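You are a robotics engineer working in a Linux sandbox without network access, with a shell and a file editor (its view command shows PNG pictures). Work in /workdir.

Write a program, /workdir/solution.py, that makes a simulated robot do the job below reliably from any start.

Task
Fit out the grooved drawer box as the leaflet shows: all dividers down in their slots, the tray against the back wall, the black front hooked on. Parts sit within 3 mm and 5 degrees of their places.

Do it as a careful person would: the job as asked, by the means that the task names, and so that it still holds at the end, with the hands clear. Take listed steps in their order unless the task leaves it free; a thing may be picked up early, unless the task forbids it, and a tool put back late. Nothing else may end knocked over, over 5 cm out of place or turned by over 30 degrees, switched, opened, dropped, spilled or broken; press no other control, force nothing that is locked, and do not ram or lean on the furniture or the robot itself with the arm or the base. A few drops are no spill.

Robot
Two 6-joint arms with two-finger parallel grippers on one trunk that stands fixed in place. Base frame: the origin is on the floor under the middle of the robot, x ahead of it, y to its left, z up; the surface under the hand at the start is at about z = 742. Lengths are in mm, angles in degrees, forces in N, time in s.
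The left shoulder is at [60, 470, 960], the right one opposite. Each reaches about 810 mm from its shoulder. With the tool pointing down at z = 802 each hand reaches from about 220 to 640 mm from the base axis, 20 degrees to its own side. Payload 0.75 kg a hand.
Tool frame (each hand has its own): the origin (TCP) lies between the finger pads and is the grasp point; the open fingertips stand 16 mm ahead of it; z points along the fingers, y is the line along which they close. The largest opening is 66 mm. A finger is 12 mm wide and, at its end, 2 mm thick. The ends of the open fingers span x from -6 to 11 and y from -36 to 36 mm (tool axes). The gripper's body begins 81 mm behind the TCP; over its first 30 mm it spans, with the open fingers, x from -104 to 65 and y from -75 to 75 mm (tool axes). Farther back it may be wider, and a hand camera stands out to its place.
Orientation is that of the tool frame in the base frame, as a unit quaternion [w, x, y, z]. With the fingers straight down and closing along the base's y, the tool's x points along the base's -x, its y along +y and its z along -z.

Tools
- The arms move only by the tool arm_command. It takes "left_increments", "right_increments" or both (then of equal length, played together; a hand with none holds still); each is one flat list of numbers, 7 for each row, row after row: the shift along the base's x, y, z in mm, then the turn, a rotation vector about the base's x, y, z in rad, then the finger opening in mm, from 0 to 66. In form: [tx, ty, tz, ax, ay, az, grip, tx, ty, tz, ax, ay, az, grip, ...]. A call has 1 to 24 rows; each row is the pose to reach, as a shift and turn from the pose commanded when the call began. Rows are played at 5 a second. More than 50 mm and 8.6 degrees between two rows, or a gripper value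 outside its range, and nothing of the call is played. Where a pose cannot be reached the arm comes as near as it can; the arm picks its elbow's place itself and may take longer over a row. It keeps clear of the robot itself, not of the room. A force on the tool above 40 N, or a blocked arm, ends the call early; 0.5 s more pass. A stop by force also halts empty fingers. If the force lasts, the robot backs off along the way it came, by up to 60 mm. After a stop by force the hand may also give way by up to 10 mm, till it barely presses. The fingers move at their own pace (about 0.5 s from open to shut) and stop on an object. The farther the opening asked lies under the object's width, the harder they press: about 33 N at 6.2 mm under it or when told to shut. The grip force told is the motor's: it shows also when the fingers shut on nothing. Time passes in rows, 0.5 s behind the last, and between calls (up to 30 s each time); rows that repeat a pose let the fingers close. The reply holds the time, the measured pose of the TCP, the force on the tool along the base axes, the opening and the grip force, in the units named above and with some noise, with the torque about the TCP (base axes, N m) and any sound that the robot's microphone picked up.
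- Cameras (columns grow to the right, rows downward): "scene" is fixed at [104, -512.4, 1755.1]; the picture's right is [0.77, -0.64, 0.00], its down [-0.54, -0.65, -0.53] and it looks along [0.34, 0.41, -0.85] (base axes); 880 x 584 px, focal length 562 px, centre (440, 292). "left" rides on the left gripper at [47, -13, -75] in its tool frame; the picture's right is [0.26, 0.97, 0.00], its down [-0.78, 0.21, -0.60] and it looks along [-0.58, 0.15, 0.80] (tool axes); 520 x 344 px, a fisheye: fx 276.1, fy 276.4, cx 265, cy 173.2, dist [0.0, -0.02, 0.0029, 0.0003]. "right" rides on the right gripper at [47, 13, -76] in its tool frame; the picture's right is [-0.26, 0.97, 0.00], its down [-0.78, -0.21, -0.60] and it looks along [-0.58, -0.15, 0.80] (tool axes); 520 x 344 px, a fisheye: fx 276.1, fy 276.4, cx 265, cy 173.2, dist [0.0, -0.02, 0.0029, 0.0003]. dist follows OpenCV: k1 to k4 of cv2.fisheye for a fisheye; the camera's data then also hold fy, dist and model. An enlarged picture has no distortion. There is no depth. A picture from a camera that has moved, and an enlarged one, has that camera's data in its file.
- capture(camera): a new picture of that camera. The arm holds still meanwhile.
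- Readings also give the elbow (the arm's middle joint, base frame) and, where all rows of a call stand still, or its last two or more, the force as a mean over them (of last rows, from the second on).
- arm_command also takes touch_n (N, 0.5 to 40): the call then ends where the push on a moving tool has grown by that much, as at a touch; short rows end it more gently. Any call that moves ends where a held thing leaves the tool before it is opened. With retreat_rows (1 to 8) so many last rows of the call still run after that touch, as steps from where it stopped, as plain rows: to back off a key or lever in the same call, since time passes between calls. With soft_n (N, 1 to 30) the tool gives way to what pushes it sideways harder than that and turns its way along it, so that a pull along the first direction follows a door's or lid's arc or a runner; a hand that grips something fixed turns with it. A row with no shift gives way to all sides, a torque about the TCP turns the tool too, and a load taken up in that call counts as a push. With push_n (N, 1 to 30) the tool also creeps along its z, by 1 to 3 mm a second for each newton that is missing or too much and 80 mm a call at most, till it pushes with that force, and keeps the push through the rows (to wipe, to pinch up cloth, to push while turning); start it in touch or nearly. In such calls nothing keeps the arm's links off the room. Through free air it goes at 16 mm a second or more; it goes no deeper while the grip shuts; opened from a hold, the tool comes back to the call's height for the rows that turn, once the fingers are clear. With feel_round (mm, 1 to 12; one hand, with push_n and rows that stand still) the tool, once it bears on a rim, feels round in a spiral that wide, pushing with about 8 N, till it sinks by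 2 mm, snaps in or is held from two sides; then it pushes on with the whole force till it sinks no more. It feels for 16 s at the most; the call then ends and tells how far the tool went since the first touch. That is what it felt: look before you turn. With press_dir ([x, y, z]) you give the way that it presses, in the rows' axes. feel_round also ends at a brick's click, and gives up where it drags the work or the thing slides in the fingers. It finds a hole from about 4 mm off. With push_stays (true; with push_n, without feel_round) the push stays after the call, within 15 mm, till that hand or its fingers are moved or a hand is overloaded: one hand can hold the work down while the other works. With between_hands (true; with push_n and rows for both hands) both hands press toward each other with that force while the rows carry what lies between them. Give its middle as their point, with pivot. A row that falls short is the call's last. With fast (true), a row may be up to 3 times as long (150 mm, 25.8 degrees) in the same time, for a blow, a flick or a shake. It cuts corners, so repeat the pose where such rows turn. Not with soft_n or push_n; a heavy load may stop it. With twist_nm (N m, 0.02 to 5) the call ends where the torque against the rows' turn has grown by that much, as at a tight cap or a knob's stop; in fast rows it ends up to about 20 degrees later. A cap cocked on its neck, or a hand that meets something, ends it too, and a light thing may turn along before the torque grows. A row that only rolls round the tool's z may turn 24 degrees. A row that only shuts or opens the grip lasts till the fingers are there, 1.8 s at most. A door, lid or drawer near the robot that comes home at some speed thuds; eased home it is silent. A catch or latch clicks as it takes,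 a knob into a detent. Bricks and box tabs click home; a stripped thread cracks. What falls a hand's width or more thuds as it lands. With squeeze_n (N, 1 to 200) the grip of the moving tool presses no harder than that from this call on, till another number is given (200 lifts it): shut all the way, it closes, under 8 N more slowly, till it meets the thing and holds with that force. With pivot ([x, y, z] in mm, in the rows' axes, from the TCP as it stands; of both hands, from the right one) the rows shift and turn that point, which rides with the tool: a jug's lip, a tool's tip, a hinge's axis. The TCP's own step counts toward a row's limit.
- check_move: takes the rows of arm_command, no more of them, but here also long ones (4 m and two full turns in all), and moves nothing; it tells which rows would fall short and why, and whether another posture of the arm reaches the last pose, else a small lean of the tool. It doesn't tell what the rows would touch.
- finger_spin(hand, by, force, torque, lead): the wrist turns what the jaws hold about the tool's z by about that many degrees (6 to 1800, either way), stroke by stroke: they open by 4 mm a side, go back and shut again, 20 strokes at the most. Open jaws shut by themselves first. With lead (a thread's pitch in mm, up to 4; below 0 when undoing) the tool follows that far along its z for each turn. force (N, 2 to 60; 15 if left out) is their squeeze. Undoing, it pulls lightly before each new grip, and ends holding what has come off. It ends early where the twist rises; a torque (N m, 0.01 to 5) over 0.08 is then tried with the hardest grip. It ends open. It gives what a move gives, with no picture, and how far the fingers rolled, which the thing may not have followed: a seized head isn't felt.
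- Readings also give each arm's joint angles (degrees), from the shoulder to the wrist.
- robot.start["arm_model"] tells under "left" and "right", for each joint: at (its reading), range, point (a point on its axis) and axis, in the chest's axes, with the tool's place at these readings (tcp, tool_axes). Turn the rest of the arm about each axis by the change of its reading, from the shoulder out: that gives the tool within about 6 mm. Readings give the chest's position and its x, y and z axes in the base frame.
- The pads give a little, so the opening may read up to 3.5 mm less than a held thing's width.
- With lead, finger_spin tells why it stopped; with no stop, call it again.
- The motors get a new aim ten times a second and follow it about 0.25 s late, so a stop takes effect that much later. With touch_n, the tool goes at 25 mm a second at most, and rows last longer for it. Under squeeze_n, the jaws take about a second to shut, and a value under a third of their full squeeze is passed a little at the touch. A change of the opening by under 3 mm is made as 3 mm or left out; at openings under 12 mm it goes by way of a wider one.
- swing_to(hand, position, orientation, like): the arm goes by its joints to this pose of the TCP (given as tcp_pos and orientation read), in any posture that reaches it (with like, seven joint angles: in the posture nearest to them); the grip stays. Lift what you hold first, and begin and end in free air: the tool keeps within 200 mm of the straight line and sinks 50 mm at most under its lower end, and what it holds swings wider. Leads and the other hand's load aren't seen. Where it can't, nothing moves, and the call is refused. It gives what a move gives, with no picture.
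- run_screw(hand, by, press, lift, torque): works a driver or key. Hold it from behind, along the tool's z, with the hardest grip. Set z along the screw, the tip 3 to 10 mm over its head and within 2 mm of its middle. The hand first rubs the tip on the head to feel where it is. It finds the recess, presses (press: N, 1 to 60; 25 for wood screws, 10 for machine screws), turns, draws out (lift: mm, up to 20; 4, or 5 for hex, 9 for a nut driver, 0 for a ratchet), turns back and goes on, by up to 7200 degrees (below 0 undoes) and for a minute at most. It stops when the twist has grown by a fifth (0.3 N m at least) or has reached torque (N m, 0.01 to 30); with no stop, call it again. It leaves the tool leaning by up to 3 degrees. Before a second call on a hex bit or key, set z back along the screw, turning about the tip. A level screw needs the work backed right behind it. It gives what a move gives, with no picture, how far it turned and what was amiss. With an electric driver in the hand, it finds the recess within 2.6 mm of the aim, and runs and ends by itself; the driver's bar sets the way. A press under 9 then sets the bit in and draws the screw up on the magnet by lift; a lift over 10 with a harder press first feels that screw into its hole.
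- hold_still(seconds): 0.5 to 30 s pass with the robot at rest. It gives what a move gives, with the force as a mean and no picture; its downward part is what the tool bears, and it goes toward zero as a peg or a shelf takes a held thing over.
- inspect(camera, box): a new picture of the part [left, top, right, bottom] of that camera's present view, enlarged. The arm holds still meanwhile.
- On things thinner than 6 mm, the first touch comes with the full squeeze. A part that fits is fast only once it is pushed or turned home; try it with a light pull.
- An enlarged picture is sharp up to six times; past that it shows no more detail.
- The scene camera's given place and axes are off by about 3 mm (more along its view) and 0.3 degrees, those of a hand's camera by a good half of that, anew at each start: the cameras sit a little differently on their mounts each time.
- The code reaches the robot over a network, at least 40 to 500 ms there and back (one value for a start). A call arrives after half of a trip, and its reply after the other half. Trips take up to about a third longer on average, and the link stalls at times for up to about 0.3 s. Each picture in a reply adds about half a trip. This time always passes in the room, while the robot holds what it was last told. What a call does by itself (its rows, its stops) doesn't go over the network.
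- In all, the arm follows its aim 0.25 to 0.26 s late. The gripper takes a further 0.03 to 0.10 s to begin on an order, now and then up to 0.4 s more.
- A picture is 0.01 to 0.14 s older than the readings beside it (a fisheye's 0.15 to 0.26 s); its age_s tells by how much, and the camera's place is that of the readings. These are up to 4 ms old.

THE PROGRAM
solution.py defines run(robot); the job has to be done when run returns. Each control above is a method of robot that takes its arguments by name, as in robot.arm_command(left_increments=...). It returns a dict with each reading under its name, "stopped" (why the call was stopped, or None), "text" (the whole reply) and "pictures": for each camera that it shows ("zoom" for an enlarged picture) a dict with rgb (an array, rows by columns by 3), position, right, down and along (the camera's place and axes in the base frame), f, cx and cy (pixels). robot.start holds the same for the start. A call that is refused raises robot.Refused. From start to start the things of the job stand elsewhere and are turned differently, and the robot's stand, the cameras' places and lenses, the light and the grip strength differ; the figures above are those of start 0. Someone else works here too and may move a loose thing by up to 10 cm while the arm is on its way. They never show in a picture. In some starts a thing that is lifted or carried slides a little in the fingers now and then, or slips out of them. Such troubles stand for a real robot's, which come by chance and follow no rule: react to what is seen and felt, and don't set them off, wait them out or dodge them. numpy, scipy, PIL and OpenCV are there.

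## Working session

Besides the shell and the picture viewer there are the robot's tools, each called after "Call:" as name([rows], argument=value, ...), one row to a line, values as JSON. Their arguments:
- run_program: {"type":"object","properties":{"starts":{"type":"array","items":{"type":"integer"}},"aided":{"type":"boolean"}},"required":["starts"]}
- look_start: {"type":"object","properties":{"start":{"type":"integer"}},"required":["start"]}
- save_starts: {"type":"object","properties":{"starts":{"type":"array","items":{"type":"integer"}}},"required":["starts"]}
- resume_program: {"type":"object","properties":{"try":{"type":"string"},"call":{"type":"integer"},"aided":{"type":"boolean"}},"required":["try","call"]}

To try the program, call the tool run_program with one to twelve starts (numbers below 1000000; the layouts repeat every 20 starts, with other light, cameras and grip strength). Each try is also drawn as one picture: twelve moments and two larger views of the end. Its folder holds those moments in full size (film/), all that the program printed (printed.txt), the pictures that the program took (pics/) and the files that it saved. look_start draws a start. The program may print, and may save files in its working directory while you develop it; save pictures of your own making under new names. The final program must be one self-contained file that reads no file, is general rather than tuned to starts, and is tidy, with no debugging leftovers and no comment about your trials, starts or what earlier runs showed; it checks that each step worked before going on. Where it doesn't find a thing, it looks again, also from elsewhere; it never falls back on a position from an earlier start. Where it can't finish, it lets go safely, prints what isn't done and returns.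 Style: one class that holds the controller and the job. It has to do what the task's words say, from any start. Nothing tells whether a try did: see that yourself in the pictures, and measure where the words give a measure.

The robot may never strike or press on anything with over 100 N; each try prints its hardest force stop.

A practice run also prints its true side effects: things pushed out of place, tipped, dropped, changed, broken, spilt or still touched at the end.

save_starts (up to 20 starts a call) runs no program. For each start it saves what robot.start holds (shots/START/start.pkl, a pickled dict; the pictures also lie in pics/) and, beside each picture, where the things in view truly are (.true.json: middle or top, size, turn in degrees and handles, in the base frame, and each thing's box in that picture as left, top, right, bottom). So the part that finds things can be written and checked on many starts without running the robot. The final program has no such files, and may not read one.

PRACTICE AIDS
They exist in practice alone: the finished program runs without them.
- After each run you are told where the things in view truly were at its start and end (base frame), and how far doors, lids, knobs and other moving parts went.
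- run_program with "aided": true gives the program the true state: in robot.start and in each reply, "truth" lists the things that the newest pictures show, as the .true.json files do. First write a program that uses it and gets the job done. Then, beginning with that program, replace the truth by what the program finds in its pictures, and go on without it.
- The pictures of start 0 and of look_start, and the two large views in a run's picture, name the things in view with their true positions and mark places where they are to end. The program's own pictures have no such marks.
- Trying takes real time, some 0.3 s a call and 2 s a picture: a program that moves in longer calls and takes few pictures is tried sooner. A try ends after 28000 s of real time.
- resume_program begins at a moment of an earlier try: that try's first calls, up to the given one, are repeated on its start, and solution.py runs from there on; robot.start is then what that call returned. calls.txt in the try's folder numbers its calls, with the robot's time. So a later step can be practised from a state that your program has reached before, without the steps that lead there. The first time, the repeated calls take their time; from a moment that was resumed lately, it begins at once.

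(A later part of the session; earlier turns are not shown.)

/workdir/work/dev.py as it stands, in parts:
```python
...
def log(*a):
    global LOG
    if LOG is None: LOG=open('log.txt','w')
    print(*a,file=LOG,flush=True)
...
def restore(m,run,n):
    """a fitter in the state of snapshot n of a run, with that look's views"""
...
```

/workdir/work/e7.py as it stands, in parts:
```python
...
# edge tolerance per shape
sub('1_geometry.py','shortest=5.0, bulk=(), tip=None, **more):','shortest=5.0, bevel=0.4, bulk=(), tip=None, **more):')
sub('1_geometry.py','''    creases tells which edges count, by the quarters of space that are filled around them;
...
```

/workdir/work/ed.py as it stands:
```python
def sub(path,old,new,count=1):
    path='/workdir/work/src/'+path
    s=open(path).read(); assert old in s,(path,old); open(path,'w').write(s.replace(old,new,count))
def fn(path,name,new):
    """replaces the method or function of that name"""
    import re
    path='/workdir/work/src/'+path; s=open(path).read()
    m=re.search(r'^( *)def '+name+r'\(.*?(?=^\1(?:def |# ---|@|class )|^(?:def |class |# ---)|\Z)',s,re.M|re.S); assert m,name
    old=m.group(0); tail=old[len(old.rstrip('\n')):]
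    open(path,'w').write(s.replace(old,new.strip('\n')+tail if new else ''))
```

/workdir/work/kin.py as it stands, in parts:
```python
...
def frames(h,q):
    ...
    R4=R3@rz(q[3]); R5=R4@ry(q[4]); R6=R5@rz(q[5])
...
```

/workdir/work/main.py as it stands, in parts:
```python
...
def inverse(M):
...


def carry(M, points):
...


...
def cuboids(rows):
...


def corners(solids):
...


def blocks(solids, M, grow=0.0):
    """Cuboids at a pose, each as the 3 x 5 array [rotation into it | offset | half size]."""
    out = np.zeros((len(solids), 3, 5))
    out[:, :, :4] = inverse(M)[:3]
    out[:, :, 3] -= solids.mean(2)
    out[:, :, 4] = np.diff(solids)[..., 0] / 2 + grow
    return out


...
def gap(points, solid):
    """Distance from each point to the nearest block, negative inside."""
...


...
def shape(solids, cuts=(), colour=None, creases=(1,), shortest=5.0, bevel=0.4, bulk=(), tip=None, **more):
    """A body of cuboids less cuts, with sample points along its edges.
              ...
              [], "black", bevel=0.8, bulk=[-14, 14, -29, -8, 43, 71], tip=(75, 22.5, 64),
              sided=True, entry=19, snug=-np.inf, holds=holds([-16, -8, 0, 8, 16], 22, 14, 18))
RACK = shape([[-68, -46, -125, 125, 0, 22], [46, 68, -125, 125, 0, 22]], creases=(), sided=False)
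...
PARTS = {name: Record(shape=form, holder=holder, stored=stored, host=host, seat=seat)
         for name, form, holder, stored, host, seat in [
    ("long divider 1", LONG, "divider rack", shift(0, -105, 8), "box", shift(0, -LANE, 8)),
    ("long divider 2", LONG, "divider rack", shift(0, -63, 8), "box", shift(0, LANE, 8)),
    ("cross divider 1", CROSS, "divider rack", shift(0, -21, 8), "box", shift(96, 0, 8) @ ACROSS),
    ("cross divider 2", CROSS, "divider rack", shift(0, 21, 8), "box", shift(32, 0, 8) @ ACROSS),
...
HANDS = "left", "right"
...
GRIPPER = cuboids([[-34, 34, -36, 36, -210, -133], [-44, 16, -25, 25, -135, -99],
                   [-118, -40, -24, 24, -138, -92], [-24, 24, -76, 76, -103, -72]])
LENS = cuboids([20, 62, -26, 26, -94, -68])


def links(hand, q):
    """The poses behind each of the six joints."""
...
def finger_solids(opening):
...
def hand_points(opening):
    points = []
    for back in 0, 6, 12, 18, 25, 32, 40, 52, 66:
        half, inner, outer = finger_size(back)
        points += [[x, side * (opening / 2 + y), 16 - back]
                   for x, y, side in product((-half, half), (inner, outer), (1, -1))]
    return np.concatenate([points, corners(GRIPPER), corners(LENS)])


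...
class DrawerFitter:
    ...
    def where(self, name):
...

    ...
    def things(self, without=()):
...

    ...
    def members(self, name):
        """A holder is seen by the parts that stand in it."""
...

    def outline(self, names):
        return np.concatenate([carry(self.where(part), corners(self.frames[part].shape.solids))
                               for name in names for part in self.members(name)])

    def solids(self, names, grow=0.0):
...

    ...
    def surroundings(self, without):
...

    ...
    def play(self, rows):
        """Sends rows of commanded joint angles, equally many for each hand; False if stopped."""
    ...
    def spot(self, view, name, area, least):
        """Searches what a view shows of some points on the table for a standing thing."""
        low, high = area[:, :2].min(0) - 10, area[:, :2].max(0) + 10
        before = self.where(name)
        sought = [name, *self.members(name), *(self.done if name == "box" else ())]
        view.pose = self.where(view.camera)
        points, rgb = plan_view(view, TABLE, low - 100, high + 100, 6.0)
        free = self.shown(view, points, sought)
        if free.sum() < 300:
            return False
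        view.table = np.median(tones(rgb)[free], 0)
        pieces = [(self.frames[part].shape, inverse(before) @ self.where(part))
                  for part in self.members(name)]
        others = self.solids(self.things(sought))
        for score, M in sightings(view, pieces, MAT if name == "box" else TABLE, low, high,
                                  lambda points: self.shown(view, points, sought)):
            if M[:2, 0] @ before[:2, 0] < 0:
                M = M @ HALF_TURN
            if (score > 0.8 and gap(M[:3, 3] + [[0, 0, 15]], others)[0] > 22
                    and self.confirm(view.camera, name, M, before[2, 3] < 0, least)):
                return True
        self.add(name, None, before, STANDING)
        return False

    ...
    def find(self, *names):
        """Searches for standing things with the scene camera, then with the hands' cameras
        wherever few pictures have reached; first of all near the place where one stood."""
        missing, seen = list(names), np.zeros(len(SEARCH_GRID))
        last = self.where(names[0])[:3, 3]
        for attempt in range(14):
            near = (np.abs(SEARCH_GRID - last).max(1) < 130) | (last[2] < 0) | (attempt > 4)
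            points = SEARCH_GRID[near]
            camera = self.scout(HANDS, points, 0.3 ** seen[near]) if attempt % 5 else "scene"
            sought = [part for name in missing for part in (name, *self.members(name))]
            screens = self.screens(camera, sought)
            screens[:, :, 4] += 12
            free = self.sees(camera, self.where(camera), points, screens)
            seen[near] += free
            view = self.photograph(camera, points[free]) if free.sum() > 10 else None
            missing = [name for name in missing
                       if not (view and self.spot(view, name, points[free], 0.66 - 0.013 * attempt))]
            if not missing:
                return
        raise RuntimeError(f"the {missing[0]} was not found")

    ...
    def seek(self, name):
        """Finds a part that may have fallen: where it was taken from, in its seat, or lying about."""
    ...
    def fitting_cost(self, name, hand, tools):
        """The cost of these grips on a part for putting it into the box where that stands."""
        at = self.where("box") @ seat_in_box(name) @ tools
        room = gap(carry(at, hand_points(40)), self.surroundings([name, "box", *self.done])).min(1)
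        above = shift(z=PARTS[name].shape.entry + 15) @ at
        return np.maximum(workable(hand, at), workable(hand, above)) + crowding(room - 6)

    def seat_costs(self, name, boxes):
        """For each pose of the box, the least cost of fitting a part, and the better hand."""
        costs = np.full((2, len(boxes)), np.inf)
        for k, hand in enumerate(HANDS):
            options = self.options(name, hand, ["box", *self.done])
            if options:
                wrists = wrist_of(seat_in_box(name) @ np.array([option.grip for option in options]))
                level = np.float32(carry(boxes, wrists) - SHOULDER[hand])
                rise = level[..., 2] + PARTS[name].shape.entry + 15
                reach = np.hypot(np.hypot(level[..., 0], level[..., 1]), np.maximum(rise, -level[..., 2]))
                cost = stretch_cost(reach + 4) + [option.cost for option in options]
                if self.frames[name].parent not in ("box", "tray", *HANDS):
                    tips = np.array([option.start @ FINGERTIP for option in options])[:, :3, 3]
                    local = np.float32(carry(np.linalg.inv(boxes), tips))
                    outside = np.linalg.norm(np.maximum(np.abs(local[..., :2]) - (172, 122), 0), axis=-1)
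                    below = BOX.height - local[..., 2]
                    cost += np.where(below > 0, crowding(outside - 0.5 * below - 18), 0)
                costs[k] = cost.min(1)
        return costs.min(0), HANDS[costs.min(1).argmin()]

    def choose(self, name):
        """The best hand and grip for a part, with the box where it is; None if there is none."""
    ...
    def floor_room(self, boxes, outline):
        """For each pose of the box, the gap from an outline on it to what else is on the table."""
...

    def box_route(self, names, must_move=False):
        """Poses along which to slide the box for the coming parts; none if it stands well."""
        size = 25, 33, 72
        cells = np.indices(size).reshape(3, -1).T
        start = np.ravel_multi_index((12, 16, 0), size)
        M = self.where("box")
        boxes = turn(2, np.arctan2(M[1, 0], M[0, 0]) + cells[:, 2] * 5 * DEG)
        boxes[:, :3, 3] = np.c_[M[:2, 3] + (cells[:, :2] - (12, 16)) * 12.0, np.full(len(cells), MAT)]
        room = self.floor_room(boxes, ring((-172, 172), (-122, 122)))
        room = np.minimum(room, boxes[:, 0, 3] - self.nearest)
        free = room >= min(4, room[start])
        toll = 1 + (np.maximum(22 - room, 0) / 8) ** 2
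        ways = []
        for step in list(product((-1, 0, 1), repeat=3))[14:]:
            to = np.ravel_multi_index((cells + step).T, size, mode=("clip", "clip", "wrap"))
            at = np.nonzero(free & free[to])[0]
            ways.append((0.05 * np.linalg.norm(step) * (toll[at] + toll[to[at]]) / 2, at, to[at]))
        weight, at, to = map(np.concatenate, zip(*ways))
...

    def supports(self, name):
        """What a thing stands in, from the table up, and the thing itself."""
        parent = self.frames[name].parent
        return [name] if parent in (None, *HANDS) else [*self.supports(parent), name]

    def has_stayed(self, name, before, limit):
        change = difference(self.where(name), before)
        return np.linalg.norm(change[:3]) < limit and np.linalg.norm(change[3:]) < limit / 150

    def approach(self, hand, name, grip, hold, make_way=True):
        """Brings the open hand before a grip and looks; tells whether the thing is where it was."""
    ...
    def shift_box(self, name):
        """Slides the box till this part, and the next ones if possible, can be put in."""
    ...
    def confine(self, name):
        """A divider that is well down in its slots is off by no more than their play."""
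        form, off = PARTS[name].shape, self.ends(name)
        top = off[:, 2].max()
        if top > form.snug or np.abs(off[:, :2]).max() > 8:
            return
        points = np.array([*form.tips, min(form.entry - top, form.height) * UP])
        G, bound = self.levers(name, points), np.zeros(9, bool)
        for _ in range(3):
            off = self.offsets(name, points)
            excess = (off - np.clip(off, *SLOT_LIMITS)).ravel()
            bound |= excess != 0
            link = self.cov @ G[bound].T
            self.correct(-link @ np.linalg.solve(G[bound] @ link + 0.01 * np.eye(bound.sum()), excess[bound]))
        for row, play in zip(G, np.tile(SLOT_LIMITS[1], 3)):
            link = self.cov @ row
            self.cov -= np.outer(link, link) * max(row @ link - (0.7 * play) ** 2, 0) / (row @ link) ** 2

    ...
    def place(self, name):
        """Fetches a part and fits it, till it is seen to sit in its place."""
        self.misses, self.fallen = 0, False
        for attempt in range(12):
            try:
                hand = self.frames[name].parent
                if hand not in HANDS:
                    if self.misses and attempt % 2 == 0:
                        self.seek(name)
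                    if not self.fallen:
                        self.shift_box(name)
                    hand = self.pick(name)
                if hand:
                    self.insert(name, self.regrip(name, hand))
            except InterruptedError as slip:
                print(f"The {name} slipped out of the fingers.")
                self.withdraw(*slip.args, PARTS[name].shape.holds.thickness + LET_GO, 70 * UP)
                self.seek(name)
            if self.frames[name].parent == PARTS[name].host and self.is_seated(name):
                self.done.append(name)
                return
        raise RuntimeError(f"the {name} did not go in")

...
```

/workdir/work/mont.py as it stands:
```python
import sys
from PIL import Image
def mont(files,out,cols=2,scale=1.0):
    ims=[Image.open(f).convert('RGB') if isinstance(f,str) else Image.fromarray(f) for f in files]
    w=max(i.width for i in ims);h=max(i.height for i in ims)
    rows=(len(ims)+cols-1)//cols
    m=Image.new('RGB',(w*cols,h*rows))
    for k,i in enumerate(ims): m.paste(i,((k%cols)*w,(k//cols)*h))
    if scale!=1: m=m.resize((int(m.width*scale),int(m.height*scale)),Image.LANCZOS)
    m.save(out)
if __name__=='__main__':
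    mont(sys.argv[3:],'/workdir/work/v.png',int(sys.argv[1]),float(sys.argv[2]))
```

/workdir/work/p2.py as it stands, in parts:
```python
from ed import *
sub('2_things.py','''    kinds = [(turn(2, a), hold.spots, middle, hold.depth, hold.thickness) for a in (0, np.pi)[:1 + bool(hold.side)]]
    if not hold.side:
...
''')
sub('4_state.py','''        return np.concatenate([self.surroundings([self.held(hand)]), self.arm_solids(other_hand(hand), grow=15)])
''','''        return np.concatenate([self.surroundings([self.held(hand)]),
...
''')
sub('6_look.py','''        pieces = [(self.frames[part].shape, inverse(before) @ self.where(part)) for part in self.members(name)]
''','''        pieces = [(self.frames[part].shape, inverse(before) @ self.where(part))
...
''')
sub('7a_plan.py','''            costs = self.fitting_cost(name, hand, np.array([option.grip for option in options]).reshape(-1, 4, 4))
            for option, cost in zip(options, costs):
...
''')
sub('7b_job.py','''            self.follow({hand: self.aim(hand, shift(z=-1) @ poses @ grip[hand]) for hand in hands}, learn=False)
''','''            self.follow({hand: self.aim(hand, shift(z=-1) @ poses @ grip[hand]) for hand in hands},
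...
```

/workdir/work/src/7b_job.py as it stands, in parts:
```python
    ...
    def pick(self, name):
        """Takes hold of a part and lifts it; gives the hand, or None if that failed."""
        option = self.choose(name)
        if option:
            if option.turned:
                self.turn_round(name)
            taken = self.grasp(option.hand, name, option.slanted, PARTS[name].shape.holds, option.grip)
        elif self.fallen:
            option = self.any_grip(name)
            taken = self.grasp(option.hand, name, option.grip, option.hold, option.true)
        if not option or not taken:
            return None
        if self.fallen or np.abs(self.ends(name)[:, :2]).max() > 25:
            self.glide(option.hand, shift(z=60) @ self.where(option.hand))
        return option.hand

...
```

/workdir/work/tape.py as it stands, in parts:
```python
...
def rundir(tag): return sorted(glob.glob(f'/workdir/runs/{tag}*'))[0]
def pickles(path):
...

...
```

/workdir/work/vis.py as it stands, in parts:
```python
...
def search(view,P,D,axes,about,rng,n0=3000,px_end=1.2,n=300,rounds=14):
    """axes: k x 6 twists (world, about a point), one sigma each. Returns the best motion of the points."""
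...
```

```bash
cd /workdir/work; sed -n '716,775p' ../runs/027_start164/log.txt | cut -c1-150; cat fits.py | head -30
```

```text
[636 t1176] place tray divider 1
[636 t1176] pick tray divider 1
[637 t1179] travel right [ 339. -387.  871.] True
    #641s small holder: 0.72 n75 d[ 0. -0. -0.][-0.  0. -0.]
    #642r small holder: 0.92 n70 d[ 0.   0.6 -0.2][0.  0.1 0.2]
    #641s #642r tray divider 1: 0.87 n67 d[-0. -0.  0.][-0.  -0.   0.1]
STOPPED 645 arm_command stopped in row 7 (right hand): the force on the tool passed its limit at 40 N (the readings are from after the stop); the comm
    #647r small holder: 0.90 n57 d[-0.4  0.  -0.2][-0.  0. -0.]
    #647r tray divider 1: 0.97 n30 d[ 0. -0. -0.][ 0. -0. -0.]
[648 t1199] anchor right
STOPPED 652 arm_command stopped in row 4 (right hand): the force on the tool passed its limit at 40 N (the readings are from after the stop); the comm
[653 t1206] anchor right
STOPPED 655 arm_command stopped in row 5 (right hand): the force on the tool passed its limit at 40 N (the readings are from after the stop); the comm
[656 t1209] anchor right
    [658] settle False [7.1 6.2 8.6] [ 1.07 -2.18 -0.09] F[-4.9, 1.4, 30.9]
STOPPED 659 arm_command stopped in row 3 (right hand): the force on the tool passed its limit at 41 N (the readings are from after the stop); the comm
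[660 t1214] anchor right
   pick -> None 1.2s
[662 t1217] pick tray divider 1
[663 t1220] travel right [ 336. -387.  870.] True
    #666s small holder: 0.71 n70 d[ 0. -0. -0.][-0.  0. -0.]
    #667r small holder: 0.76 n78 d[-0.4  1.8 -0.7][0.1 0.1 0.1]
    #666s #667r tray divider 1: 0.74 n74 d[-0. -0.  0.][0.1 0.  0. ]
    #671r small holder: 0.77 n49 d[-0.1  0.5 -0. ][ 0. -0.  0.]
    #671r tray divider 1: 0.75 n37 d[ 0.  -0.1  0. ][-0.1  0.   0. ]
    [673] settle True [ 0.8 -1.6  0.7] [ 0.19 -0.04 -0.63] F[3.3, 1.3, -1.6]
    [676] settle False [-0.4 -1.6  0.1] [ 0.15  0.04 -0.53] F[-1.3, -0.4, -1.0]
    [677] jaws right 4.9 27.8N
   pick -> right 1.2s
[678 t1247] insert tray divider 1 right
[678 t1247] travel right [294. -48. 880.]
      route lack 13 rows 65 gaps 31 20@63 22
[678 t1247] travel left [  95.  875. 1020.]
[685 t1283] watch left tray divider 1 False
[685 t1283] travel left [ 449.   52. 1001.]
    #690l box: 0.81 n146 d[-1.2  0.2  0.4][0.1 0.1 0.2]
    #690l tray divider 1: 0.86 n26 d[-0.1  0.6  0.9][ 0.4  0.3 -0.2]
    #690l tray divider 1 wide: 0.87 n28 d[-0.3  0.4  1.2][ 0.4  0.4 -0.1]
    #693s box: 0.84 n112 d[-0.   0.1 -0.1][ 0.  0. -0.]
    #692l box: 0.89 n34 d[-0.1  0.1  0. ][ 0. -0.  0.]
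    #692l #693s tray: 0.80 n177 d[-0.  -0.  -0.1][ 0.  0. -0.]
    #692l #693s tray divider 1: 0.81 n46 d[-0.4 -0.1  0. ][-0.1  0.   0.2]
    #692l #693s tray divider 1 wide: 0.81 n46 d[-0.4 -0.1  0. ][-0.1  0.1  0.2]
    [694] ends tray divider 1 [-1.3  3.1 51.5] [-1.3  2.5 50.7] roll 0.9 grip [ 0.4 -0.3 11.1] p-9.7 r-0.2 y0.0 F[-0.4, 0.8, 0.3]
[694 t1307] hover tray divider 1 right (0, 0.0)
    #697s box: 0.89 n101 d[-0.  0. -0.][-0.  0. -0.]
    #696l box: 0.91 n29 d[-0.  0.  0.][ 0.  0. -0.]
    #696l #697s tray: 0.82 n160 d[-0.   0.  -0.1][-0.  0. -0.]
    #696l #697s tray divider 1: 0.62 n45 d[-0.4  0.2  0.6][0.2 0.2 0.1]
    #696l #697s tray divider 1 wide: 0.65 n45 d[-0.6  0.2  0.1][0.2 1.  0. ]
    [698] ends tray divider 1 [-3.   5.1 29.7] [-3.   4.3 29.4] roll 1.4 grip [ 0.7 -0.4 10.9] p-9.5 r-0.4 y0.1 F[0.9, 1.3, -1.0]
    #701s box: 0.89 n102 d[-0.  0. -0.][ 0.  0. -0.]
    #700l box: 0.89 n29 d[0.1 0.  0. ][ 0. -0. -0.]
    #700l #701s tray: 0.82 n168 d[0.  0.1 0. ][-0.  0. -0.]
    #700l #701s tray divider 1: 0.73 n46 d[ 0.2 -0.9 -0.4][-0.2 -0.1  0. ]
    #700l #701s tray divider 1 wide: 0.80 n46 d[ 0.4 -0.9 -0.6][-0.2 -0.3 -0. ]
    [702] ends tray divider 1 [-0.4  0.7 31.9] [-0.4  0.4 32. ] roll 0.2 grip [ 0.6 -0.1 11.1] p-9.6 r-0.2 y0.1 F[1.7, 3.8, -1.4]
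[702 t1314] hover tray divider 1 right (0.0, 0.0)
[702 t1314] pass_level tray divider 1 right 26 (0.0, 0.0)
      [703] run-up [-0.2  3.3 26.8] [-0.2  2.8 26.9]
"""python3 fits.py RUN n1 n2 ... [-c cols] [-s scale] [-raw]"""
import sys,pickle,glob,numpy as np,cv2
from PIL import Image
from mont import mont
a=sys.argv[1:]; cols=3; sc=1.0; raw='-raw' in a
if raw: a.remove('-raw')
if '-c' in a: i=a.index('-c'); cols=int(a[i+1]); del a[i:i+2]
if '-s' in a: i=a.index('-s'); sc=float(a[i+1]); del a[i:i+2]
run=glob.glob(f'/workdir/runs/{a[0]}*')[0]; recs=[]
f=open(run+'/fits/all.pkl','rb')
while True:
    try: recs.append(pickle.load(f))
    except EOFError: break
import tape; F=tape.numbered(run)
ims=[]
for n in map(int,a[1:]):
    im=np.array(Image.open(F[n]).convert('RGB')); im=np.clip((im/255.)**.75*255,0,255).astype(np.uint8)
    im=cv2.resize(im,None,fx=sc,fy=sc,interpolation=cv2.INTER_CUBIC if sc>1 else cv2.INTER_AREA); best={}
    for r in recs:
        if r[0]==n and r[5]>best.get(r[1],[0]*6)[5]: best[r[1]]=r
    for r in ([] if raw else best.values()):
        for p,q,w in zip(*r[2:5]): cv2.line(im,tuple(np.rint(((p+.5)*sc-.5)*16).astype(int)),tuple(np.rint(((q+.5)*sc-.5)*16).astype(int)),(0,255,255) if w>.4 else (255,0,255),1,cv2.LINE_AA,4)
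    cv2.putText(im,f'#{n} '+' '.join(f'{k[:5]} {r[5]:.2f}' for k,r in best.items()),(4,14),0,.45,(255,255,255),1); ims.append(im)
mont(ims,'/workdir/work/v.png',min(cols,len(ims)))
```

```bash
cd /workdir/work; cat > g6.py <<'E'
import dev,numpy as np,tape,main as m
f,views,names=dev.restore(m,'027_start164',647)
T=f.where('right'); print(T.round(2))
F=f.where('front'); pts=m.carry(F,f.frames['front'].shape.edges[:,:3])
loc=m.carry(m.inverse(T),pts)
for k,s in enumerate(np.concatenate([m.GRIPPER,m.LENS,m.finger_solids(33)])):
    g=m.gap(loc,m.blocks(s[None],np.eye(4))); print(k,s.ravel(),g.min().round(1),loc[g.argmin()].round(0))
print('corners',m.gap(m.carry(T,m.hand_points(33)),f.solids(['front'])).min())
calls=tape.pickles(tape.rundir('027_start150')+'/calls.pkl')
for n in (788,787,786,785):
    print([(t['name'],t['centre'],t['yaw'],t['tilt']) for t in calls[n][2].get('truth') or [] if 'front' in t['name'] or 'box' in t['name']])
E
python3 g6.py; python3 fits.py 027_start150 784 785 786 787 788 -c 3 -s 0.7
```

```text
[[  -1.     -0.01    0.01  342.13]
 [  -0.01    0.95   -0.3  -383.92]
 [  -0.01   -0.3    -0.95  813.1 ]
 [   0.      0.      0.      1.  ]]
0 [ -34.   34.  -36.   36. -210. -133.] 65.8 [ -0.  58. -71.]
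1 [ -44.   16.  -25.   25. -135.  -99.] 38.7 [ -6.  48. -68.]
2 [-118.  -40.  -24.   24. -138.  -92.] 34.2 [-38.  48. -67.]
3 [ -24.   24.  -76.   76. -103.  -72.] -0.6 [ -6.  63. -73.]
4 [ 20.  62. -26.  26. -94. -68.] 31.4 [ -0.  49. -62.]
5 [-10.62  10.62  16.5   23.82   2.    16.  ] 43.8 [ 0. 66. -9.]
6 [-10.62  10.62 -23.82 -16.5    2.    16.  ] 75.6 [-49.  45. -19.]
7 [-15.24  15.24  17.76  29.14 -12.     2.  ] 34.5 [  0.  61. -24.]
8 [-15.24  15.24 -29.14 -17.76 -12.     2.  ] 70.9 [-50.  43. -25.]
9 [-21.18  21.18  19.02  35.98 -30.   -12.  ] 22.6 [  0.  57. -39.]
10 [-21.18  21.18 -35.98 -19.02 -30.   -12.  ] 68.0 [-50.  43. -25.]
11 [-29.    29.    20.64  44.5  -72.   -30.  ] 3.0 [-22.  48. -67.]
12 [-29.    29.   -44.5  -20.64 -72.   -30.  ] 66.9 [-50.  43. -25.]
corners 9.032735305122525
[('grooved drawer box', [423.0, -105.0, 784.0], -4.0, 0), ('hook-on drawer front', [241.0, -91.0, 801.0], -4.0, 0), ('front holder', [408.0, -285.0, 754.0], -93.0, 0)]
[('grooved drawer box', [423.0, -105.0, 784.0], -4.0, 0), ('hook-on drawer front', [241.0, -91.0, 801.0], -4.0, 0), ('front holder', [408.0, -285.0, 754.0], -93.0, 0)]
[('grooved drawer box', [423.0, -105.0, 784.0], -4.0, 0), ('hook-on drawer front', [241.0, -91.0, 801.0], -4.0, 0), ('front holder', [408.0, -285.0, 754.0], -93.0, 0)]
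[('grooved drawer box', [423.0, -105.0, 784.0], -4.0, 0), ('hook-on drawer front', [241.0, -91.0, 801.0], -4.0, 0), ('front holder', [408.0, -285.0, 754.0], -93.0, 0)]Traceback (most recent call last):
  File "/workdir/work/fits.py", line 17, in <module>
    im=np.array(Image.open(F[n]).convert('RGB')); im=np.clip((im/255.)**.75*255,0,255).astype(np.uint8)
                           ~^^^
KeyError: 785
```

```bash
cd /workdir/work; grep -n '"box", \*self.done\|self.done' src/*.py | cut -c1-170; cat > p3.py <<'E'
from ed import *
import re
ring=re.search(r'def ring\(.*',open('src/2_things.py').read(),re.S).group(0)
sub('2_things.py','\n\n'+ring,'\n\n')
sub('1_geometry.py','def blocks(','''def ring(x_range, y_range, z=0.0):
    """Points all round a level rectangle."""
    xs, ys = (np.linspace(*span, int(np.ptp(span) / 14) + 2) for span in (x_range, y_range))
    points = np.array(list(product(xs, ys, [z])))
    return points[np.isin(points[:, 0], x_range) | np.isin(points[:, 1], y_range)]


def blocks(''')
sub('2_things.py','''LENS = cuboids([20, 62, -26, 26, -94, -68])
''','''LENS = cuboids([20, 62, -26, 26, -94, -68])
BODY_POINTS = np.concatenate([corners(GRIPPER), corners(LENS)]
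                             + [ring(x, y, z[1]) for x, y, z in (*GRIPPER[2:], *LENS)])
''')
sub('2_things.py','np.concatenate([points, corners(GRIPPER), corners(LENS)])','np.concatenate([points, BODY_POINTS])')
sub('2_things.py','sided=True, entry=19, snug=-np.inf,','sided=True, entry=19, snug=2.6,')
sub('4_state.py','''    def outline(self, names):''','''    def supports(self, name):
        """What a thing stands in, from the table up, and the thing itself."""
        parent = self.frames[name].parent
        return [name] if parent in (None, *HANDS) else [*self.supports(parent), name]

    def assembly(self, base="box"):
        """A standing thing with all that is in it or on it."""
        return [name for name in self.things() if self.supports(name)[0] == base]

    def outline(self, names):''')
fn('7b_job.py','supports','')
sub('6_look.py','''        sought = [name, *self.members(name), *(self.done if name == "box" else ())]
''','''        sought = self.assembly(name)
''')
sub('6_look.py','''            sought = [part for name in missing for part in (name, *self.members(name))]
''','''            sought = [part for name in missing for part in self.assembly(name)]
''')
sub('7a_plan.py','self.surroundings([name, "box", *self.done])','self.surroundings([name, *self.assembly()])')
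sub('7a_plan.py','["box", *self.done]','self.assembly()',9)
sub('7a_plan.py','''        room = self.floor_room(boxes, ring((-172, 172), (-122, 122)))
''','''        outline = carry(inverse(M), self.outline(self.assembly()))[:, :2]
        room = self.floor_room(boxes, ring(*zip(outline.min(0), outline.max(0))))
''')
sub('7b_job.py','''                    if not self.fallen:
                        self.shift_box(name)
''','''                    if not (self.fallen or hand == PARTS[name].host and self.choose(name)):
                        self.shift_box(name)
''')
sub('7b_job.py','"""A divider that is well down in its slots is off by no more than their play."""','"""A part that is well down in its slots is off by no more than their play."""')
E
python3 p3.py && python3 dev.py && python3 unused.py; tail -c 300 src/2_things.py | cat -A | tail -6; sed -n '/def place/,$p' src/7b_job.py; python3 -c "
import main; print(len(main.hand_points(30)))"
```

```text
src/4_state.py:30:        self.done = []
src/6_look.py:238:        sought = [name, *self.members(name), *(self.done if name == "box" else ())]
src/7a_plan.py:42:        room = gap(carry(at, hand_points(40)), self.surroundings([name, "box", *self.done])).min(1)
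src/7a_plan.py:50:            options = self.options(name, hand, ["box", *self.done])
src/7a_plan.py:137:        free = np.uint8(relief(self.surroundings(["box", *self.done])) == TABLE)
src/7a_plan.py:192:        inside = self.solids(["box", *self.done])
src/7a_plan.py:194:        around = self.surroundings(["box", *self.done])
src/7b_job.py:90:        coming = [name] + [part for part in PARTS if part != name and part not in self.done]
src/7b_job.py:323:                self.done.append(name)
src/8_end.py:20:                self.done.remove(name)
src/8_end.py:50:        missing = [name for name in PARTS if name not in self.done]
unused ['__init__', 'run']
ve in its seat; none unless they come from above."""$
    points = hand_points(PARTS[name].shape.holds.thickness + LET_GO)$
    room = gap(carry(seat_in_box(name) @ tools, points), fitted_before(name)).min(1)$
    return np.where((tools[:, 2, 2] < -0.45) & (np.abs(tools[:, 1, 1]) > 0.95), room, -99)$
$
$
    def place(self, name):
        """Fetches a part and fits it, till it is seen to sit in its place."""
        self.misses, self.fallen = 0, False
        for attempt in range(12):
            try:
                hand = self.frames[name].parent
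                if hand not in HANDS:
                    if self.misses and attempt % 2 == 0:
                        self.seek(name)
                    if not (self.fallen or hand == PARTS[name].host and self.choose(name)):
                        self.shift_box(name)
                    hand = self.pick(name)
                if hand:
                    self.insert(name, self.regrip(name, hand))
            except InterruptedError as slip:
                print(f"The {name} slipped out of the fingers.")
                self.withdraw(*slip.args, PARTS[name].shape.holds.thickness + LET_GO, 70 * UP)
                self.seek(name)
            if self.frames[name].parent == PARTS[name].host and self.is_seated(name):
                self.done.append(name)
                return
        raise RuntimeError(f"the {name} did not go in")
178
```

```bash
cd /workdir/work; cat > p4.py <<'E'
from ed import *
sub('7b_job.py','''                if hand not in HANDS:
                    if self.misses and attempt % 2 == 0:
                        self.seek(name)
                    if not (self.fallen or hand == PARTS[name].host and self.choose(name)):
                        self.shift_box(name)
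                    hand = self.pick(name)
''','''                if hand not in HANDS:
                    if self.misses and attempt % 2 == 0:
                        self.seek(name)
                    hand = self.pick(name)
''')
sub('7b_job.py','''        """Takes hold of a part and lifts it; gives the hand, or None if that failed."""
        option = self.choose(name)
''','''        """Readies the box for a part, takes hold of that and lifts it; gives the hand, or None."""
        in_seat = self.frames[name].parent == PARTS[name].host
        if not (self.fallen or in_seat and self.choose(name)):
            self.shift_box(name)
        option = self.choose(name)
''')
E
python3 p4.py; python3 dev.py; cat > seg.sh <<'E'
# seg.sh RUN "place name" [lines]
awk -v k="place $2\$" '$0~k{if(!d)p=1;d=1;print;next} /\] (place|review)/{p=0} p' ../runs/$1/log.txt | grep -v "^    #" | grep -v "read \[\|run-up\|settle\|travel\|side \|route lack\|jaws\|anchor" | sed 's/ grip .*F\[/ F[/; s/  */ /g' | cut -c1-125 | head -${3:-45}
E
bash seg.sh 027_start155 "long divider 2"; bash seg.sh 027_start152 "tray divider 2" 50
```

```text
[230 t421] place long divider 2
[230 t421] drag 25 to [408. -16.] 2
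 drag -> None 3.0s
[265 t488] pick long divider 2
 pick -> left 1.7s
[278 t515] insert long divider 2 left
[280 t523] watch right long divider 2 False
 [289] ends long divider 2 [ -1.7 1.6 107.6] [ -1.8 -1. 109. ] roll 0.4 F[2.8, -4.3, -0.7]
[289 t539] hover long divider 2 left (0, 0.0)
 [294] ends long divider 2 [-1.6 -1.2 88.9] [-1.6 -0.8 87.8] roll -0.1 F[-1.8, 3.4, -2.4]
[294 t543] hover long divider 2 left (0.0, 0.0)
[294 t543] pass_level long divider 2 left 77 (0.0, 0.0)
 [302] ends long divider 2 [-0.9 0.6 71.6] [-1. 0.7 65.5] roll 0.1 F[-5.0, 7.3, -3.2]
[303 t556] watch right long divider 2 True
 [311] ends long divider 2 [ 0.1 -0.2 74.3] [ 0.1 0.5 72.8] roll -0.2 F[1.5, -2.9, -1.2]
[312 t571] hover long divider 2 left (np.float64(0.4), 0.0)
 [318] ends long divider 2 [ 0.3 1.1 84.3] [ 0.3 0. 84.5] roll -0.3 F[4.2, -5.0, -2.2]
[318 t576] pass_level long divider 2 left 77 (np.float64(0.4), 0.0)
 [328] ends long divider 2 [ 0.2 -0.3 75.9] [ 0. 0.6 65. ] roll -0.4 F[5.8, -8.0, 0.6]
[329 t592] watch right long divider 2 True
 [337] ends long divider 2 [ 0.9 -0.4 79.2] [ 0.9 0.9 78.5] roll -0.2 F[-0.9, 1.0, -1.9]
[338 t607] hover long divider 2 left (np.float64(0.8), 0.0)
[338 t607] pass_level long divider 2 left 77 (np.float64(0.8), 0.0)
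 [352] ends long divider 2 [ 1.6 -0.1 68.8] [ 1.6 -0.2 71.7] roll -0.0 F[4.0, -7.2, 0.7]
 [357] ends long divider 2 [ 1.8 -0.6 60.9] [ 1.5 0.2 73.1] roll 0.5 F[0.8, -0.2, 0.1]
[358 t635] watch right long divider 2 True
 [366] ends long divider 2 [ 0.8 -1.2 78.3] [ 0.8 0. 77.4] roll -0.1 F[2.1, -3.9, -1.4]
[367 t650] hover long divider 2 left (np.float64(0.4), 0.0)
 [373] ends long divider 2 [ 1.2 -1. 87.7] [ 1.2 -1.1 87.5] roll -0.4 F[5.2, -8.7, 0.5]
[373 t655] pass_level long divider 2 left 77 (np.float64(0.4), 0.0)
 [380] ends long divider 2 [ 0.8 -0.4 69.8] [ 0.8 0.3 68.7] roll -0.1 F[4.6, -6.7, -1.1]
 [385] ends long divider 2 [ 0. 0.7 54.2] [ 0. 0.7 53.6] roll -0.0 F[0.9, -0.8, -1.9]
 [390] ends long divider 2 [ 0.3 0.6 39.4] [ 0.3 0.7 39.3] roll 0.2 F[-0.7, 3.2, -1.4]
 [395] ends long divider 2 [ 0.3 -0.1 24.1] [ 0.3 -0.1 23.8] roll 0.1 F[3.9, -6.8, -2.4]
 [400] ends long divider 2 [-0.3 0.7 9. ] [-0.3 0.7 9. ] roll 0.1 F[-5.6, 7.6, -1.9]
 [404] ends long divider 2 [-0. -0.2 0. ] [-0. -0.2 0.1] roll -0.2 F[-1.5, 2.1, -1.3]
 [410] ends long divider 2 [ 0.1 -0.1 -0.1] [ 0.1 -0.1 -0.1] roll 0.0 F[5.6, -9.5, -1.4]
 insert -> None 23.9s
[645 t1122] place tray divider 2
[645 t1122] pick tray divider 2
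 pick -> right 1.6s
[659 t1154] insert tray divider 2 right
[662 t1168] watch left tray divider 2 False
 [666] ends tray divider 2 [ 0.6 -1. 55.4] [ 0.6 -1.1 55.4] roll 0.3 F[7.2, 6.3, 0.0]
[666 t1171] hover tray divider 2 right (0, 0.0)
 [669] ends tray divider 2 [-0.2 -0.5 35.7] [-0.2 -0.3 35.7] roll -0.4 F[7.9, 7.9, 0.2]
[669 t1174] watch left tray divider 2 True
 [675] ends tray divider 2 [-0.9 1.1 36.7] [-0.9 0.5 35.9] roll -0.6 F[4.3, 3.9, -0.3]
[675 t1186] hover tray divider 2 right (0.0, 0.0)
[675 t1186] pass_level tray divider 2 right 26 (0.0, 0.0)
 [683] ends tray divider 2 [-0.1 -0.1 20.8] [-0.2 -0. 23.3] roll -0.3 F[1.6, 1.7, 2.5]
[684 t1200] watch left tray divider 2 True
 [690] ends tray divider 2 [ 0.3 -1.4 24. ] [ 0.3 -1. 24.6] roll 0.1 F[1.0, 1.0, -0.9]
[691 t1212] hover tray divider 2 right (np.float64(-0.4), 0.0)
 [695] ends tray divider 2 [-0.9 -0.6 33.2] [-0.9 -1. 32.4] roll -0.2 F[13.3, 12.8, -0.6]
[695 t1216] pass_level tray divider 2 right 26 (np.float64(-0.4), 0.0)
 [703] ends tray divider 2 [ 1.2 1.8 25.3] [ 1.2 2.5 25.6] roll 0.3 F[4.4, 5.9, 3.3]
[704 t1232] watch left tray divider 2 True
 [710] ends tray divider 2 [ 0.8 0. 27.2] [ 0.8 -0.1 27.1] roll -0.1 F[2.5, 3.1, -0.3]
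[711 t1244] hover tray divider 2 right (0.5, 0.0)
 [715] ends tray divider 2 [ 0.5 0. 35.4] [ 0.5 0. 35.4] roll 0.1 F[-3.4, -4.3, -1.6]
[715 t1248] pass_level tray divider 2 right 26 (0.5, 0.0)
 [719] ends tray divider 2 [ 1.9 -0.1 23. ] [ 1.9 0.1 24.4] roll 0.1 F[3.3, 3.6, 2.5]
[720 t1256] watch left tray divider 2 True
 [726] ends tray divider 2 [-0.5 1.5 27.7] [-0.5 1.6 27.5] roll 0.2 F[4.5, 4.5, 0.6]
[727 t1269] hover tray divider 2 right (-0.5, 0.0)
 [731] ends tray divider 2 [ 0. -0.2 39.7] [-0. -0.7 38.4] roll 0.1 F[-10.1, -10.8, -1.1]
[731 t1273] pass_level tray divider 2 right 26 (-0.5, 0.0)
 [738] ends tray divider 2 [ 1.7 -1. 22.5] [ 1.7 -0.7 23.8] roll 0.0 F[5.0, 4.3, 2.2]
[739 t1287] watch left tray divider 2 True
 [745] ends tray divider 2 [ 1.3 -0.2 24.8] [ 1.3 0.4 26.1] roll 0.1 F[4.9, 4.4, -0.4]
[746 t1299] hover tray divider 2 right (0, 0.0)
 [750] ends tray divider 2 [ 0.3 0.4 36.2] [ 0.3 0.5 36.5] roll 0.0 F[9.2, 9.8, -0.3]
[750 t1304] pass_level tray divider 2 right 26 (0, 0.0)
 [755] ends tray divider 2 [ 0.8 1.6 24.1] [ 0.8 2. 24.5] roll 0.2 F[3.3, 3.6, 0.8]
[756 t1313] watch left tray divider 2 True
 [762] ends tray divider 2 [-1.2 2.3 29.2] [-1.2 1.5 28.3] roll -0.2 F[-0.8, -1.8, -1.2]
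[763 t1325] hover tray divider 2 right (0, 0.0)
 [767] ends tray divider 2 [-0.1 -0.5 35.7] [-0.1 -0.9 35.5] roll -0.0 F[11.0, 10.8, -1.2]
[767 t1330] pass_level tray divider 2 right 26 (0, 0.0)
 [773] ends tray divider 2 [ 1.3 -0.6 22.5] [ 1.3 -0.6 23.7] roll -0.1 F[-1.0, -0.3, 1.6]
[774 t1341] watch left tray divider 2 True
 [780] ends tray divider 2 [ 0.8 -0.4 26.6] [ 0.8 0. 26.9] roll 0.2 F[5.4, 5.7, 0.0]
[781 t1353] hover tray divider 2 right (0.5, 0.0)
[781 t1353] pass_level tray divider 2 right 26 (0.5, 0.0)
 [786] ends tray divider 2 [ 1.5 -0.6 22.6] [ 1.5 -0.5 23.4] roll -0.1 F[-7.0, -7.4, -0.5]
[787 t1363] watch left tray divider 2 True
 [793] ends tray divider 2 [-0.2 1.6 28.7] [-0.2 1. 28.2] roll -0.1 F[2.0, 2.3, -0.3]
```

```bash
cd /workdir/work; awk '/place tray divider 2/{p=1} /place front/{p=0} p' ../runs/027_start152/log.txt | grep "run-up\|read\|ends\|pass_level" | sed 's/tray divider 2//; s/  */ /g; s/np.float64//' | cut -c1-135 | sed -n '4,75p'
```

```text
[675 t1186] pass_level right 26 (0.0, 0.0)
 [676] run-up [-1.1 -1. 28.7] [-1.1 -0.9 28.4]
 [677] run-up [ 0.2 -1.1 30.1] [ 0.2 -1.4 30.4]
 [678] run-up [-1.4 0.1 28.6] [-1.4 -0.1 28.1]
 [679] run-up [ 0.4 0.3 30. ] [ 0.4 0.6 30.3]
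 [680] read [-0.4 0.8 21.9] [-0.4 1.3 22.2]
 [683] ends [-0.1 -0.1 20.8] [-0.2 -0. 23.3] roll -0.3 grip [-5.4 0.1 10. ] p19.0 r0.1 y0.4 F[1.6, 1.7, 2.5]
 [690] ends [ 0.3 -1.4 24. ] [ 0.3 -1. 24.6] roll 0.1 grip [-6.4 0.3 11.3] p18.5 r-0.4 y0.1 F[1.0, 1.0, -0.9]
 [693] read [-1. -1. 33.] [-1. -1.2 32.6]
 [695] ends [-0.9 -0.6 33.2] [-0.9 -1. 32.4] roll -0.2 grip [-6.3 0.3 11.2] p18.8 r-0.4 y0.1 F[13.3, 12.8, -0.6]
[695 t1216] pass_level right 26 ((-0.4), 0.0)
 [696] run-up [ 0.9 -0.2 31.9] [ 0.9 0. 32.5]
 [697] run-up [ 1.1 0.1 31.5] [ 1.1 0.3 32.1]
 [698] run-up [-1.2 -0.4 29.2] [-1.2 -0.1 28.6]
 [699] run-up [-0.7 -1.8 29.9] [-0.7 -2.1 29.9]
 [700] run-up [-0.4 0.5 31.1] [-0.4 0.3 31.2]
 [701] read [ 1.4 2.1 24.9] [ 1.4 2.5 26. ]
 [703] ends [ 1.2 1.8 25.3] [ 1.2 2.5 25.6] roll 0.3 grip [-6.4 0.3 11.2] p19.2 r-0.5 y-0.0 F[4.4, 5.9, 3.3]
 [710] ends [ 0.8 0. 27.2] [ 0.8 -0.1 27.1] roll -0.1 grip [-6.5 0.4 11.3] p19.2 r-0.5 y-0.1 F[2.5, 3.1, -0.3]
 [713] read [ 0.5 -0.2 35.4] [ 0.5 -0.1 35.5]
 [715] ends [ 0.5 0. 35.4] [ 0.5 0. 35.4] roll 0.1 grip [-6.6 0.4 11.5] p19.2 r-0.6 y-0.0 F[-3.4, -4.3, -1.6]
[715 t1248] pass_level right 26 (0.5, 0.0)
 [716] run-up [ 0.7 0.2 29.8] [ 0.7 0.3 29.8]
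 [717] read [ 2.4 1.1 23. ] [ 2.4 1. 23.8]
 [719] ends [ 1.9 -0.1 23. ] [ 1.9 0.1 24.4] roll 0.1 grip [-6.7 0.5 11.3] p19.0 r-0.5 y0.0 F[3.3, 3.6, 2.5]
 [726] ends [-0.5 1.5 27.7] [-0.5 1.6 27.5] roll 0.2 grip [-6.4 0.3 11.1] p19.0 r-0.4 y0.1 F[4.5, 4.5, 0.6]
 [729] read [ 0.1 0.6 39.7] [ 0.1 0.3 39.8]
 [731] ends [ 0. -0.2 39.7] [-0. -0.7 38.4] roll 0.1 grip [-5. 0.4 12.2] p19.8 r-0.6 y0.0 F[-10.1, -10.8, -1.1]
[731 t1273] pass_level right 26 (-0.5, 0.0)
 [732] run-up [-1.6 -0.6 28.5] [-1.6 -0.3 27.8]
 [733] run-up [-2.4 -1.3 26.1] [-2.4 -1.7 25.2]
 [734] run-up [-2. -0.8 26.4] [-2. -0.9 25.9]
 [735] run-up [-0.1 0.1 28.8] [-0.1 0. 29. ]
 [736] read [ 1.4 -0.8 22.2] [ 1.4 -1.1 22.7]
 [738] ends [ 1.7 -1. 22.5] [ 1.7 -0.7 23.8] roll 0.0 grip [-5.1 0.5 11.7] p19.6 r-0.6 y-0.1 F[5.0, 4.3, 2.2]
 [745] ends [ 1.3 -0.2 24.8] [ 1.3 0.4 26.1] roll 0.1 grip [-6.1 0.5 12.5] p18.9 r-0.8 y-0.2 F[4.9, 4.4, -0.4]
 [748] read [ 0.2 0.6 35.9] [ 0.2 0.6 36.4]
 [750] ends [ 0.3 0.4 36.2] [ 0.3 0.5 36.5] roll 0.0 grip [-6. 0.5 12.4] p18.9 r-0.9 y-0.2 F[9.2, 9.8, -0.3]
[750 t1304] pass_level right 26 (0, 0.0)
 [751] run-up [ 0.3 -1. 29.7] [ 0.3 -0.6 30. ]
 [752] run-up [-0.4 0.6 32.2] [-0.4 0.7 32.1]
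 [753] read [ 1.1 2. 24.1] [ 1.1 2.4 24.9]
 [755] ends [ 0.8 1.6 24.1] [ 0.8 2. 24.5] roll 0.2 grip [-6.1 0.4 12.7] p19.1 r-0.9 y-0.3 F[3.3, 3.6, 0.8]
 [762] ends [-1.2 2.3 29.2] [-1.2 1.5 28.3] roll -0.2 grip [-5.4 0. 11.6] p19.4 r-0.6 y0.0 F[-0.8, -1.8, -1.2]
 [765] read [-0.2 0. 35.8] [-0.2 -0.3 35.9]
 [767] ends [-0.1 -0.5 35.7] [-0.1 -0.9 35.5] roll -0.0 grip [-5.6 0. 11.9] p19.5 r-0.6 y0.0 F[11.0, 10.8, -1.2]
[767 t1330] pass_level right 26 (0, 0.0)
 [768] run-up [ 0.6 -0.6 28.9] [ 0.6 -0.7 29.2]
 [769] run-up [ 0.3 -0.5 30.6] [ 0.3 -0.9 31.1]
 [770] run-up [-0.1 0.3 29.3] [-0.1 -0.2 29.4]
 [771] read [ 1.2 -0.1 22.5] [ 1.2 -0.4 23. ]
 [773] ends [ 1.3 -0.6 22.5] [ 1.3 -0.6 23.7] roll -0.1 grip [-5.6 0.1 11.7] p19.2 r-0.6 y-0.1 F[-1.0, -0.3, 1.6]
 [780] ends [ 0.8 -0.4 26.6] [ 0.8 0. 26.9] roll 0.2 grip [-6.3 0. 12.1] p19.1 r-0.9 y-0.2 F[5.4, 5.7, 0.0]
[781 t1353] pass_level right 26 (0.5, 0.0)
 [782] run-up [-0.5 1.6 31.2] [-0.5 1.9 31.3]
 [783] run-up [ 0.8 -0.9 30.7] [ 0.8 -0.5 30.6]
 [784] read [ 1.8 -0.3 22.6] [ 1.8 -0.2 22.7]
 [786] ends [ 1.5 -0.6 22.6] [ 1.5 -0.5 23.4] roll -0.1 grip [-6.2 0.1 12. ] p18.6 r-0.9 y-0.2 F[-7.0, -7.4, -0.5]
 [793] ends [-0.2 1.6 28.7] [-0.2 1. 28.2] roll -0.1 grip [-5.6 -0.2 11.2] p18.9 r-0.6 y-0.0 F[2.0, 2.3, -0.3]
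[794 t1375] pass_level right 26 (-0.5, 0.0)
 [795] run-up [-1.1 0.6 29.9] [-1.1 0.3 29.5]
 [796] run-up [-0.1 0.2 31.2] [-0.1 0.4 31.4]
 [797] read [ 0.8 0.2 23.1] [ 0.8 0.1 23.5]
 [799] ends [ 0.8 -0.2 22.7] [ 0.8 -0. 23.7] roll -0.0 grip [-5.7 -0.1 11.3] p18.5 r-0.5 y-0.1 F[3.9, 4.2, 2.7]
 [806] ends [ 0.2 -0.3 27.3] [ 0.2 -0.2 27.1] roll -0.1 grip [-5.6 -0.2 11.2] p18.6 r-0.5 y-0.1 F[3.2, 3.7, -0.8]
 [809] read [ 0.4 0.2 37.3] [ 0.4 0.7 37.4]
 [811] ends [ 0.8 0.5 37.1] [ 0.8 0.5 36.8] roll 0.0 grip [-6. -0.2 11.7] p18.8 r-0.5 y-0.0 F[-0.4, 1.1, -2.0]
[811 t1400] pass_level right 26 (0, 0.0)
 [812] run-up [ 1. -0.3 30.4] [ 1. -0.5 30.6]
 [813] run-up [ 1.1 0. 30.6] [ 1.1 -0.2 30.3]
 [814] run-up [-0.3 0.4 29.3] [-0.3 0.5 29. ]
 [815] read [-0.7 -1.2 15.5] [-0.7 -1.7 15.3]
```

```bash
cd /workdir/work; bash seg.sh 027_start155 "long divider 1" | grep -v "hover\|watch"; bash seg.sh 027_start146 "front" | grep -v "hover\|watch"
```

```text
[39 t108] place long divider 1
[39 t108] drag 15 to [394. -22.] -115
 drag -> None 3.0s
[77 t199] drag 5 to [394. -26.] -117
 drag -> None 2.8s
[111 t264] pick long divider 1
 pick -> left 0.8s
[124 t287] insert long divider 1 left
 [136] ends long divider 1 [ -0.6 0.6 116.3] [-1.2 0.5 96.1] roll 0.2 F[-1.1, 2.3, -0.2]
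 [141] ends long divider 1 [-1.1 0. 84.7] [-1.1 0.1 83.4] roll 0.2 F[8.6, -11.6, -0.8]
[141 t319] pass_level long divider 1 left 77 (0.0, 0.0)
 [150] ends long divider 1 [-0.9 0. 75.2] [-1.2 -0.1 61.3] roll -0.2 F[8.8, -11.0, -0.3]
 [159] ends long divider 1 [-0.7 -0.3 74.8] [-0.8 -0.7 73.1] roll -0.1 F[6.0, -7.2, -1.6]
 [166] ends long divider 1 [-0.2 -0.4 85.6] [-0.2 -0.4 84.5] roll -0.0 F[2.2, -2.6, -1.0]
[166 t351] pass_level long divider 1 left 77 (np.float64(0.4), 0.0)
 [173] ends long divider 1 [ 0. -0.2 72.8] [-0.2 -0.6 61. ] roll -0.1 F[8.7, -10.9, -0.7]
 [182] ends long divider 1 [ 0.2 -0.1 75.6] [ 0.2 -1.2 76.7] roll 0.1 F[0.4, 0.1, -0.2]
 [189] ends long divider 1 [ 1.7 0.2 88.5] [ 1.6 -0.7 87.9] roll 0.1 F[0.5, -1.6, -1.0]
[189 t379] pass_level long divider 1 left 77 (np.float64(0.8), 0.0)
 [199] ends long divider 1 [ 0.6 0.1 70.3] [ 0.6 -0.3 70.5] roll 0.1 F[2.5, -3.2, -1.5]
 [204] ends long divider 1 [-0.7 -0.7 64.6] [-0.7 -0.7 64. ] roll 0.1 F[2.9, -2.6, -0.7]
 [209] ends long divider 1 [-0.9 -0.3 48.3] [-0.9 -0.7 48. ] roll -0.2 F[-0.6, 0.8, -0.8]
 [214] ends long divider 1 [-0.7 0. 30.3] [-0.7 -0.1 29.9] roll -0.1 F[5.9, -7.8, -3.1]
 [219] ends long divider 1 [-0.1 -0.7 14.4] [-0.1 -0.7 13.9] roll 0.0 F[4.4, -4.1, -2.9]
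 [224] ends long divider 1 [ 1. -0.1 0.3] [ 1. -0.3 1.9] roll -0.1 F[5.9, -7.6, -1.8]
 [230] ends long divider 1 [ 1.1 -0. 0.1] [ 1.1 -0.5 -0.1] roll -0.0 F[-2.6, 2.2, -1.1]
 insert -> None 17.9s
[715 t1330] place front
[715 t1330] pick front
 pick -> None 0.5s
[722 t1350] drag 7 to [416. -9.] 132
 drag -> None 1.5s
[755 t1411] pick front
STOPPED 769 arm_command stopped in row 8 (right hand): the held thing left the tool; the commanded pose is now the measured o
[773 t1448] seek front
 seek -> front holder False [ 502. -308. 805.] tilt 0 truth hook-on drawer front [498.0, -303.0, 805.0] 0 3.5s
[784 t1478] pick front
 pick -> right 0.9s
[799 t1515] insert front right
 [808] ends front [ 0.4 -10.7 33.9] [ 0.4 -11. 33.6] roll -1.0 F[-0.6, -1.4, -5.0]
 [812] ends front [-2.1 -0.6 24.4] [-2.1 -0.5 22.8] roll 0.3 F[6.1, 3.3, -4.3]
[812 t1541] pass_level front right 19 (0.0, 0.0)
 [820] ends front [ 0.8 -0.9 12. ] [ 0.8 -0.9 12.1] roll 0.0 F[-3.6, -1.5, -5.3]
 [824] ends front [ 0.6 -1.2 6.2] [ 0.6 -1. 5.9] roll 0.3 F[-9.4, -6.1, -5.3]
 [828] ends front [ 1.8 -1.4 3.3] [ 1.8 -1.4 3.3] roll 0.2 F[-1.5, -1.2, -3.4]
 [832] ends front [ 1.7 -1.4 3.4] [ 1.7 -1.3 3.5] roll 0.1 F[4.6, 2.7, -0.3]
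[833 t1568] pass_level front right 3.4948562022106273 (0, 0.0)
 [841] ends front [ 4.4 -1.3 3.2] [ 4.4 -1.2 3.3] roll 0.1 F[8.0, 6.4, 3.2]
 [850] ends front [ 1.3 -0.2 5.1] [ 1.3 -0.6 4.9] roll -0.3 F[3.6, 2.5, -4.2]
[851 t1601] pass_level front right 5.068066307838052 (0.5, 0.0)
 [856] ends front [ 2. -0.8 3.8] [ 2. -0.9 3.6] roll 0.0 F[-2.7, -1.0, 1.9]
[857 t1609] pass_level front right 3.827200342149439 (-0.5, 0.0)
 [867] ends front [ 0.6 -0.6 -0.2] [ 0.6 -1. -0.1] roll -0.2 F[5.0, 3.5, 0.8]
 [872] ends front [ 0.7 -0.7 0.1] [ 0.7 -0.7 -0.1] roll -0.1 F[5.9, 3.4, -0.8]
 insert -> None 7.8s
```

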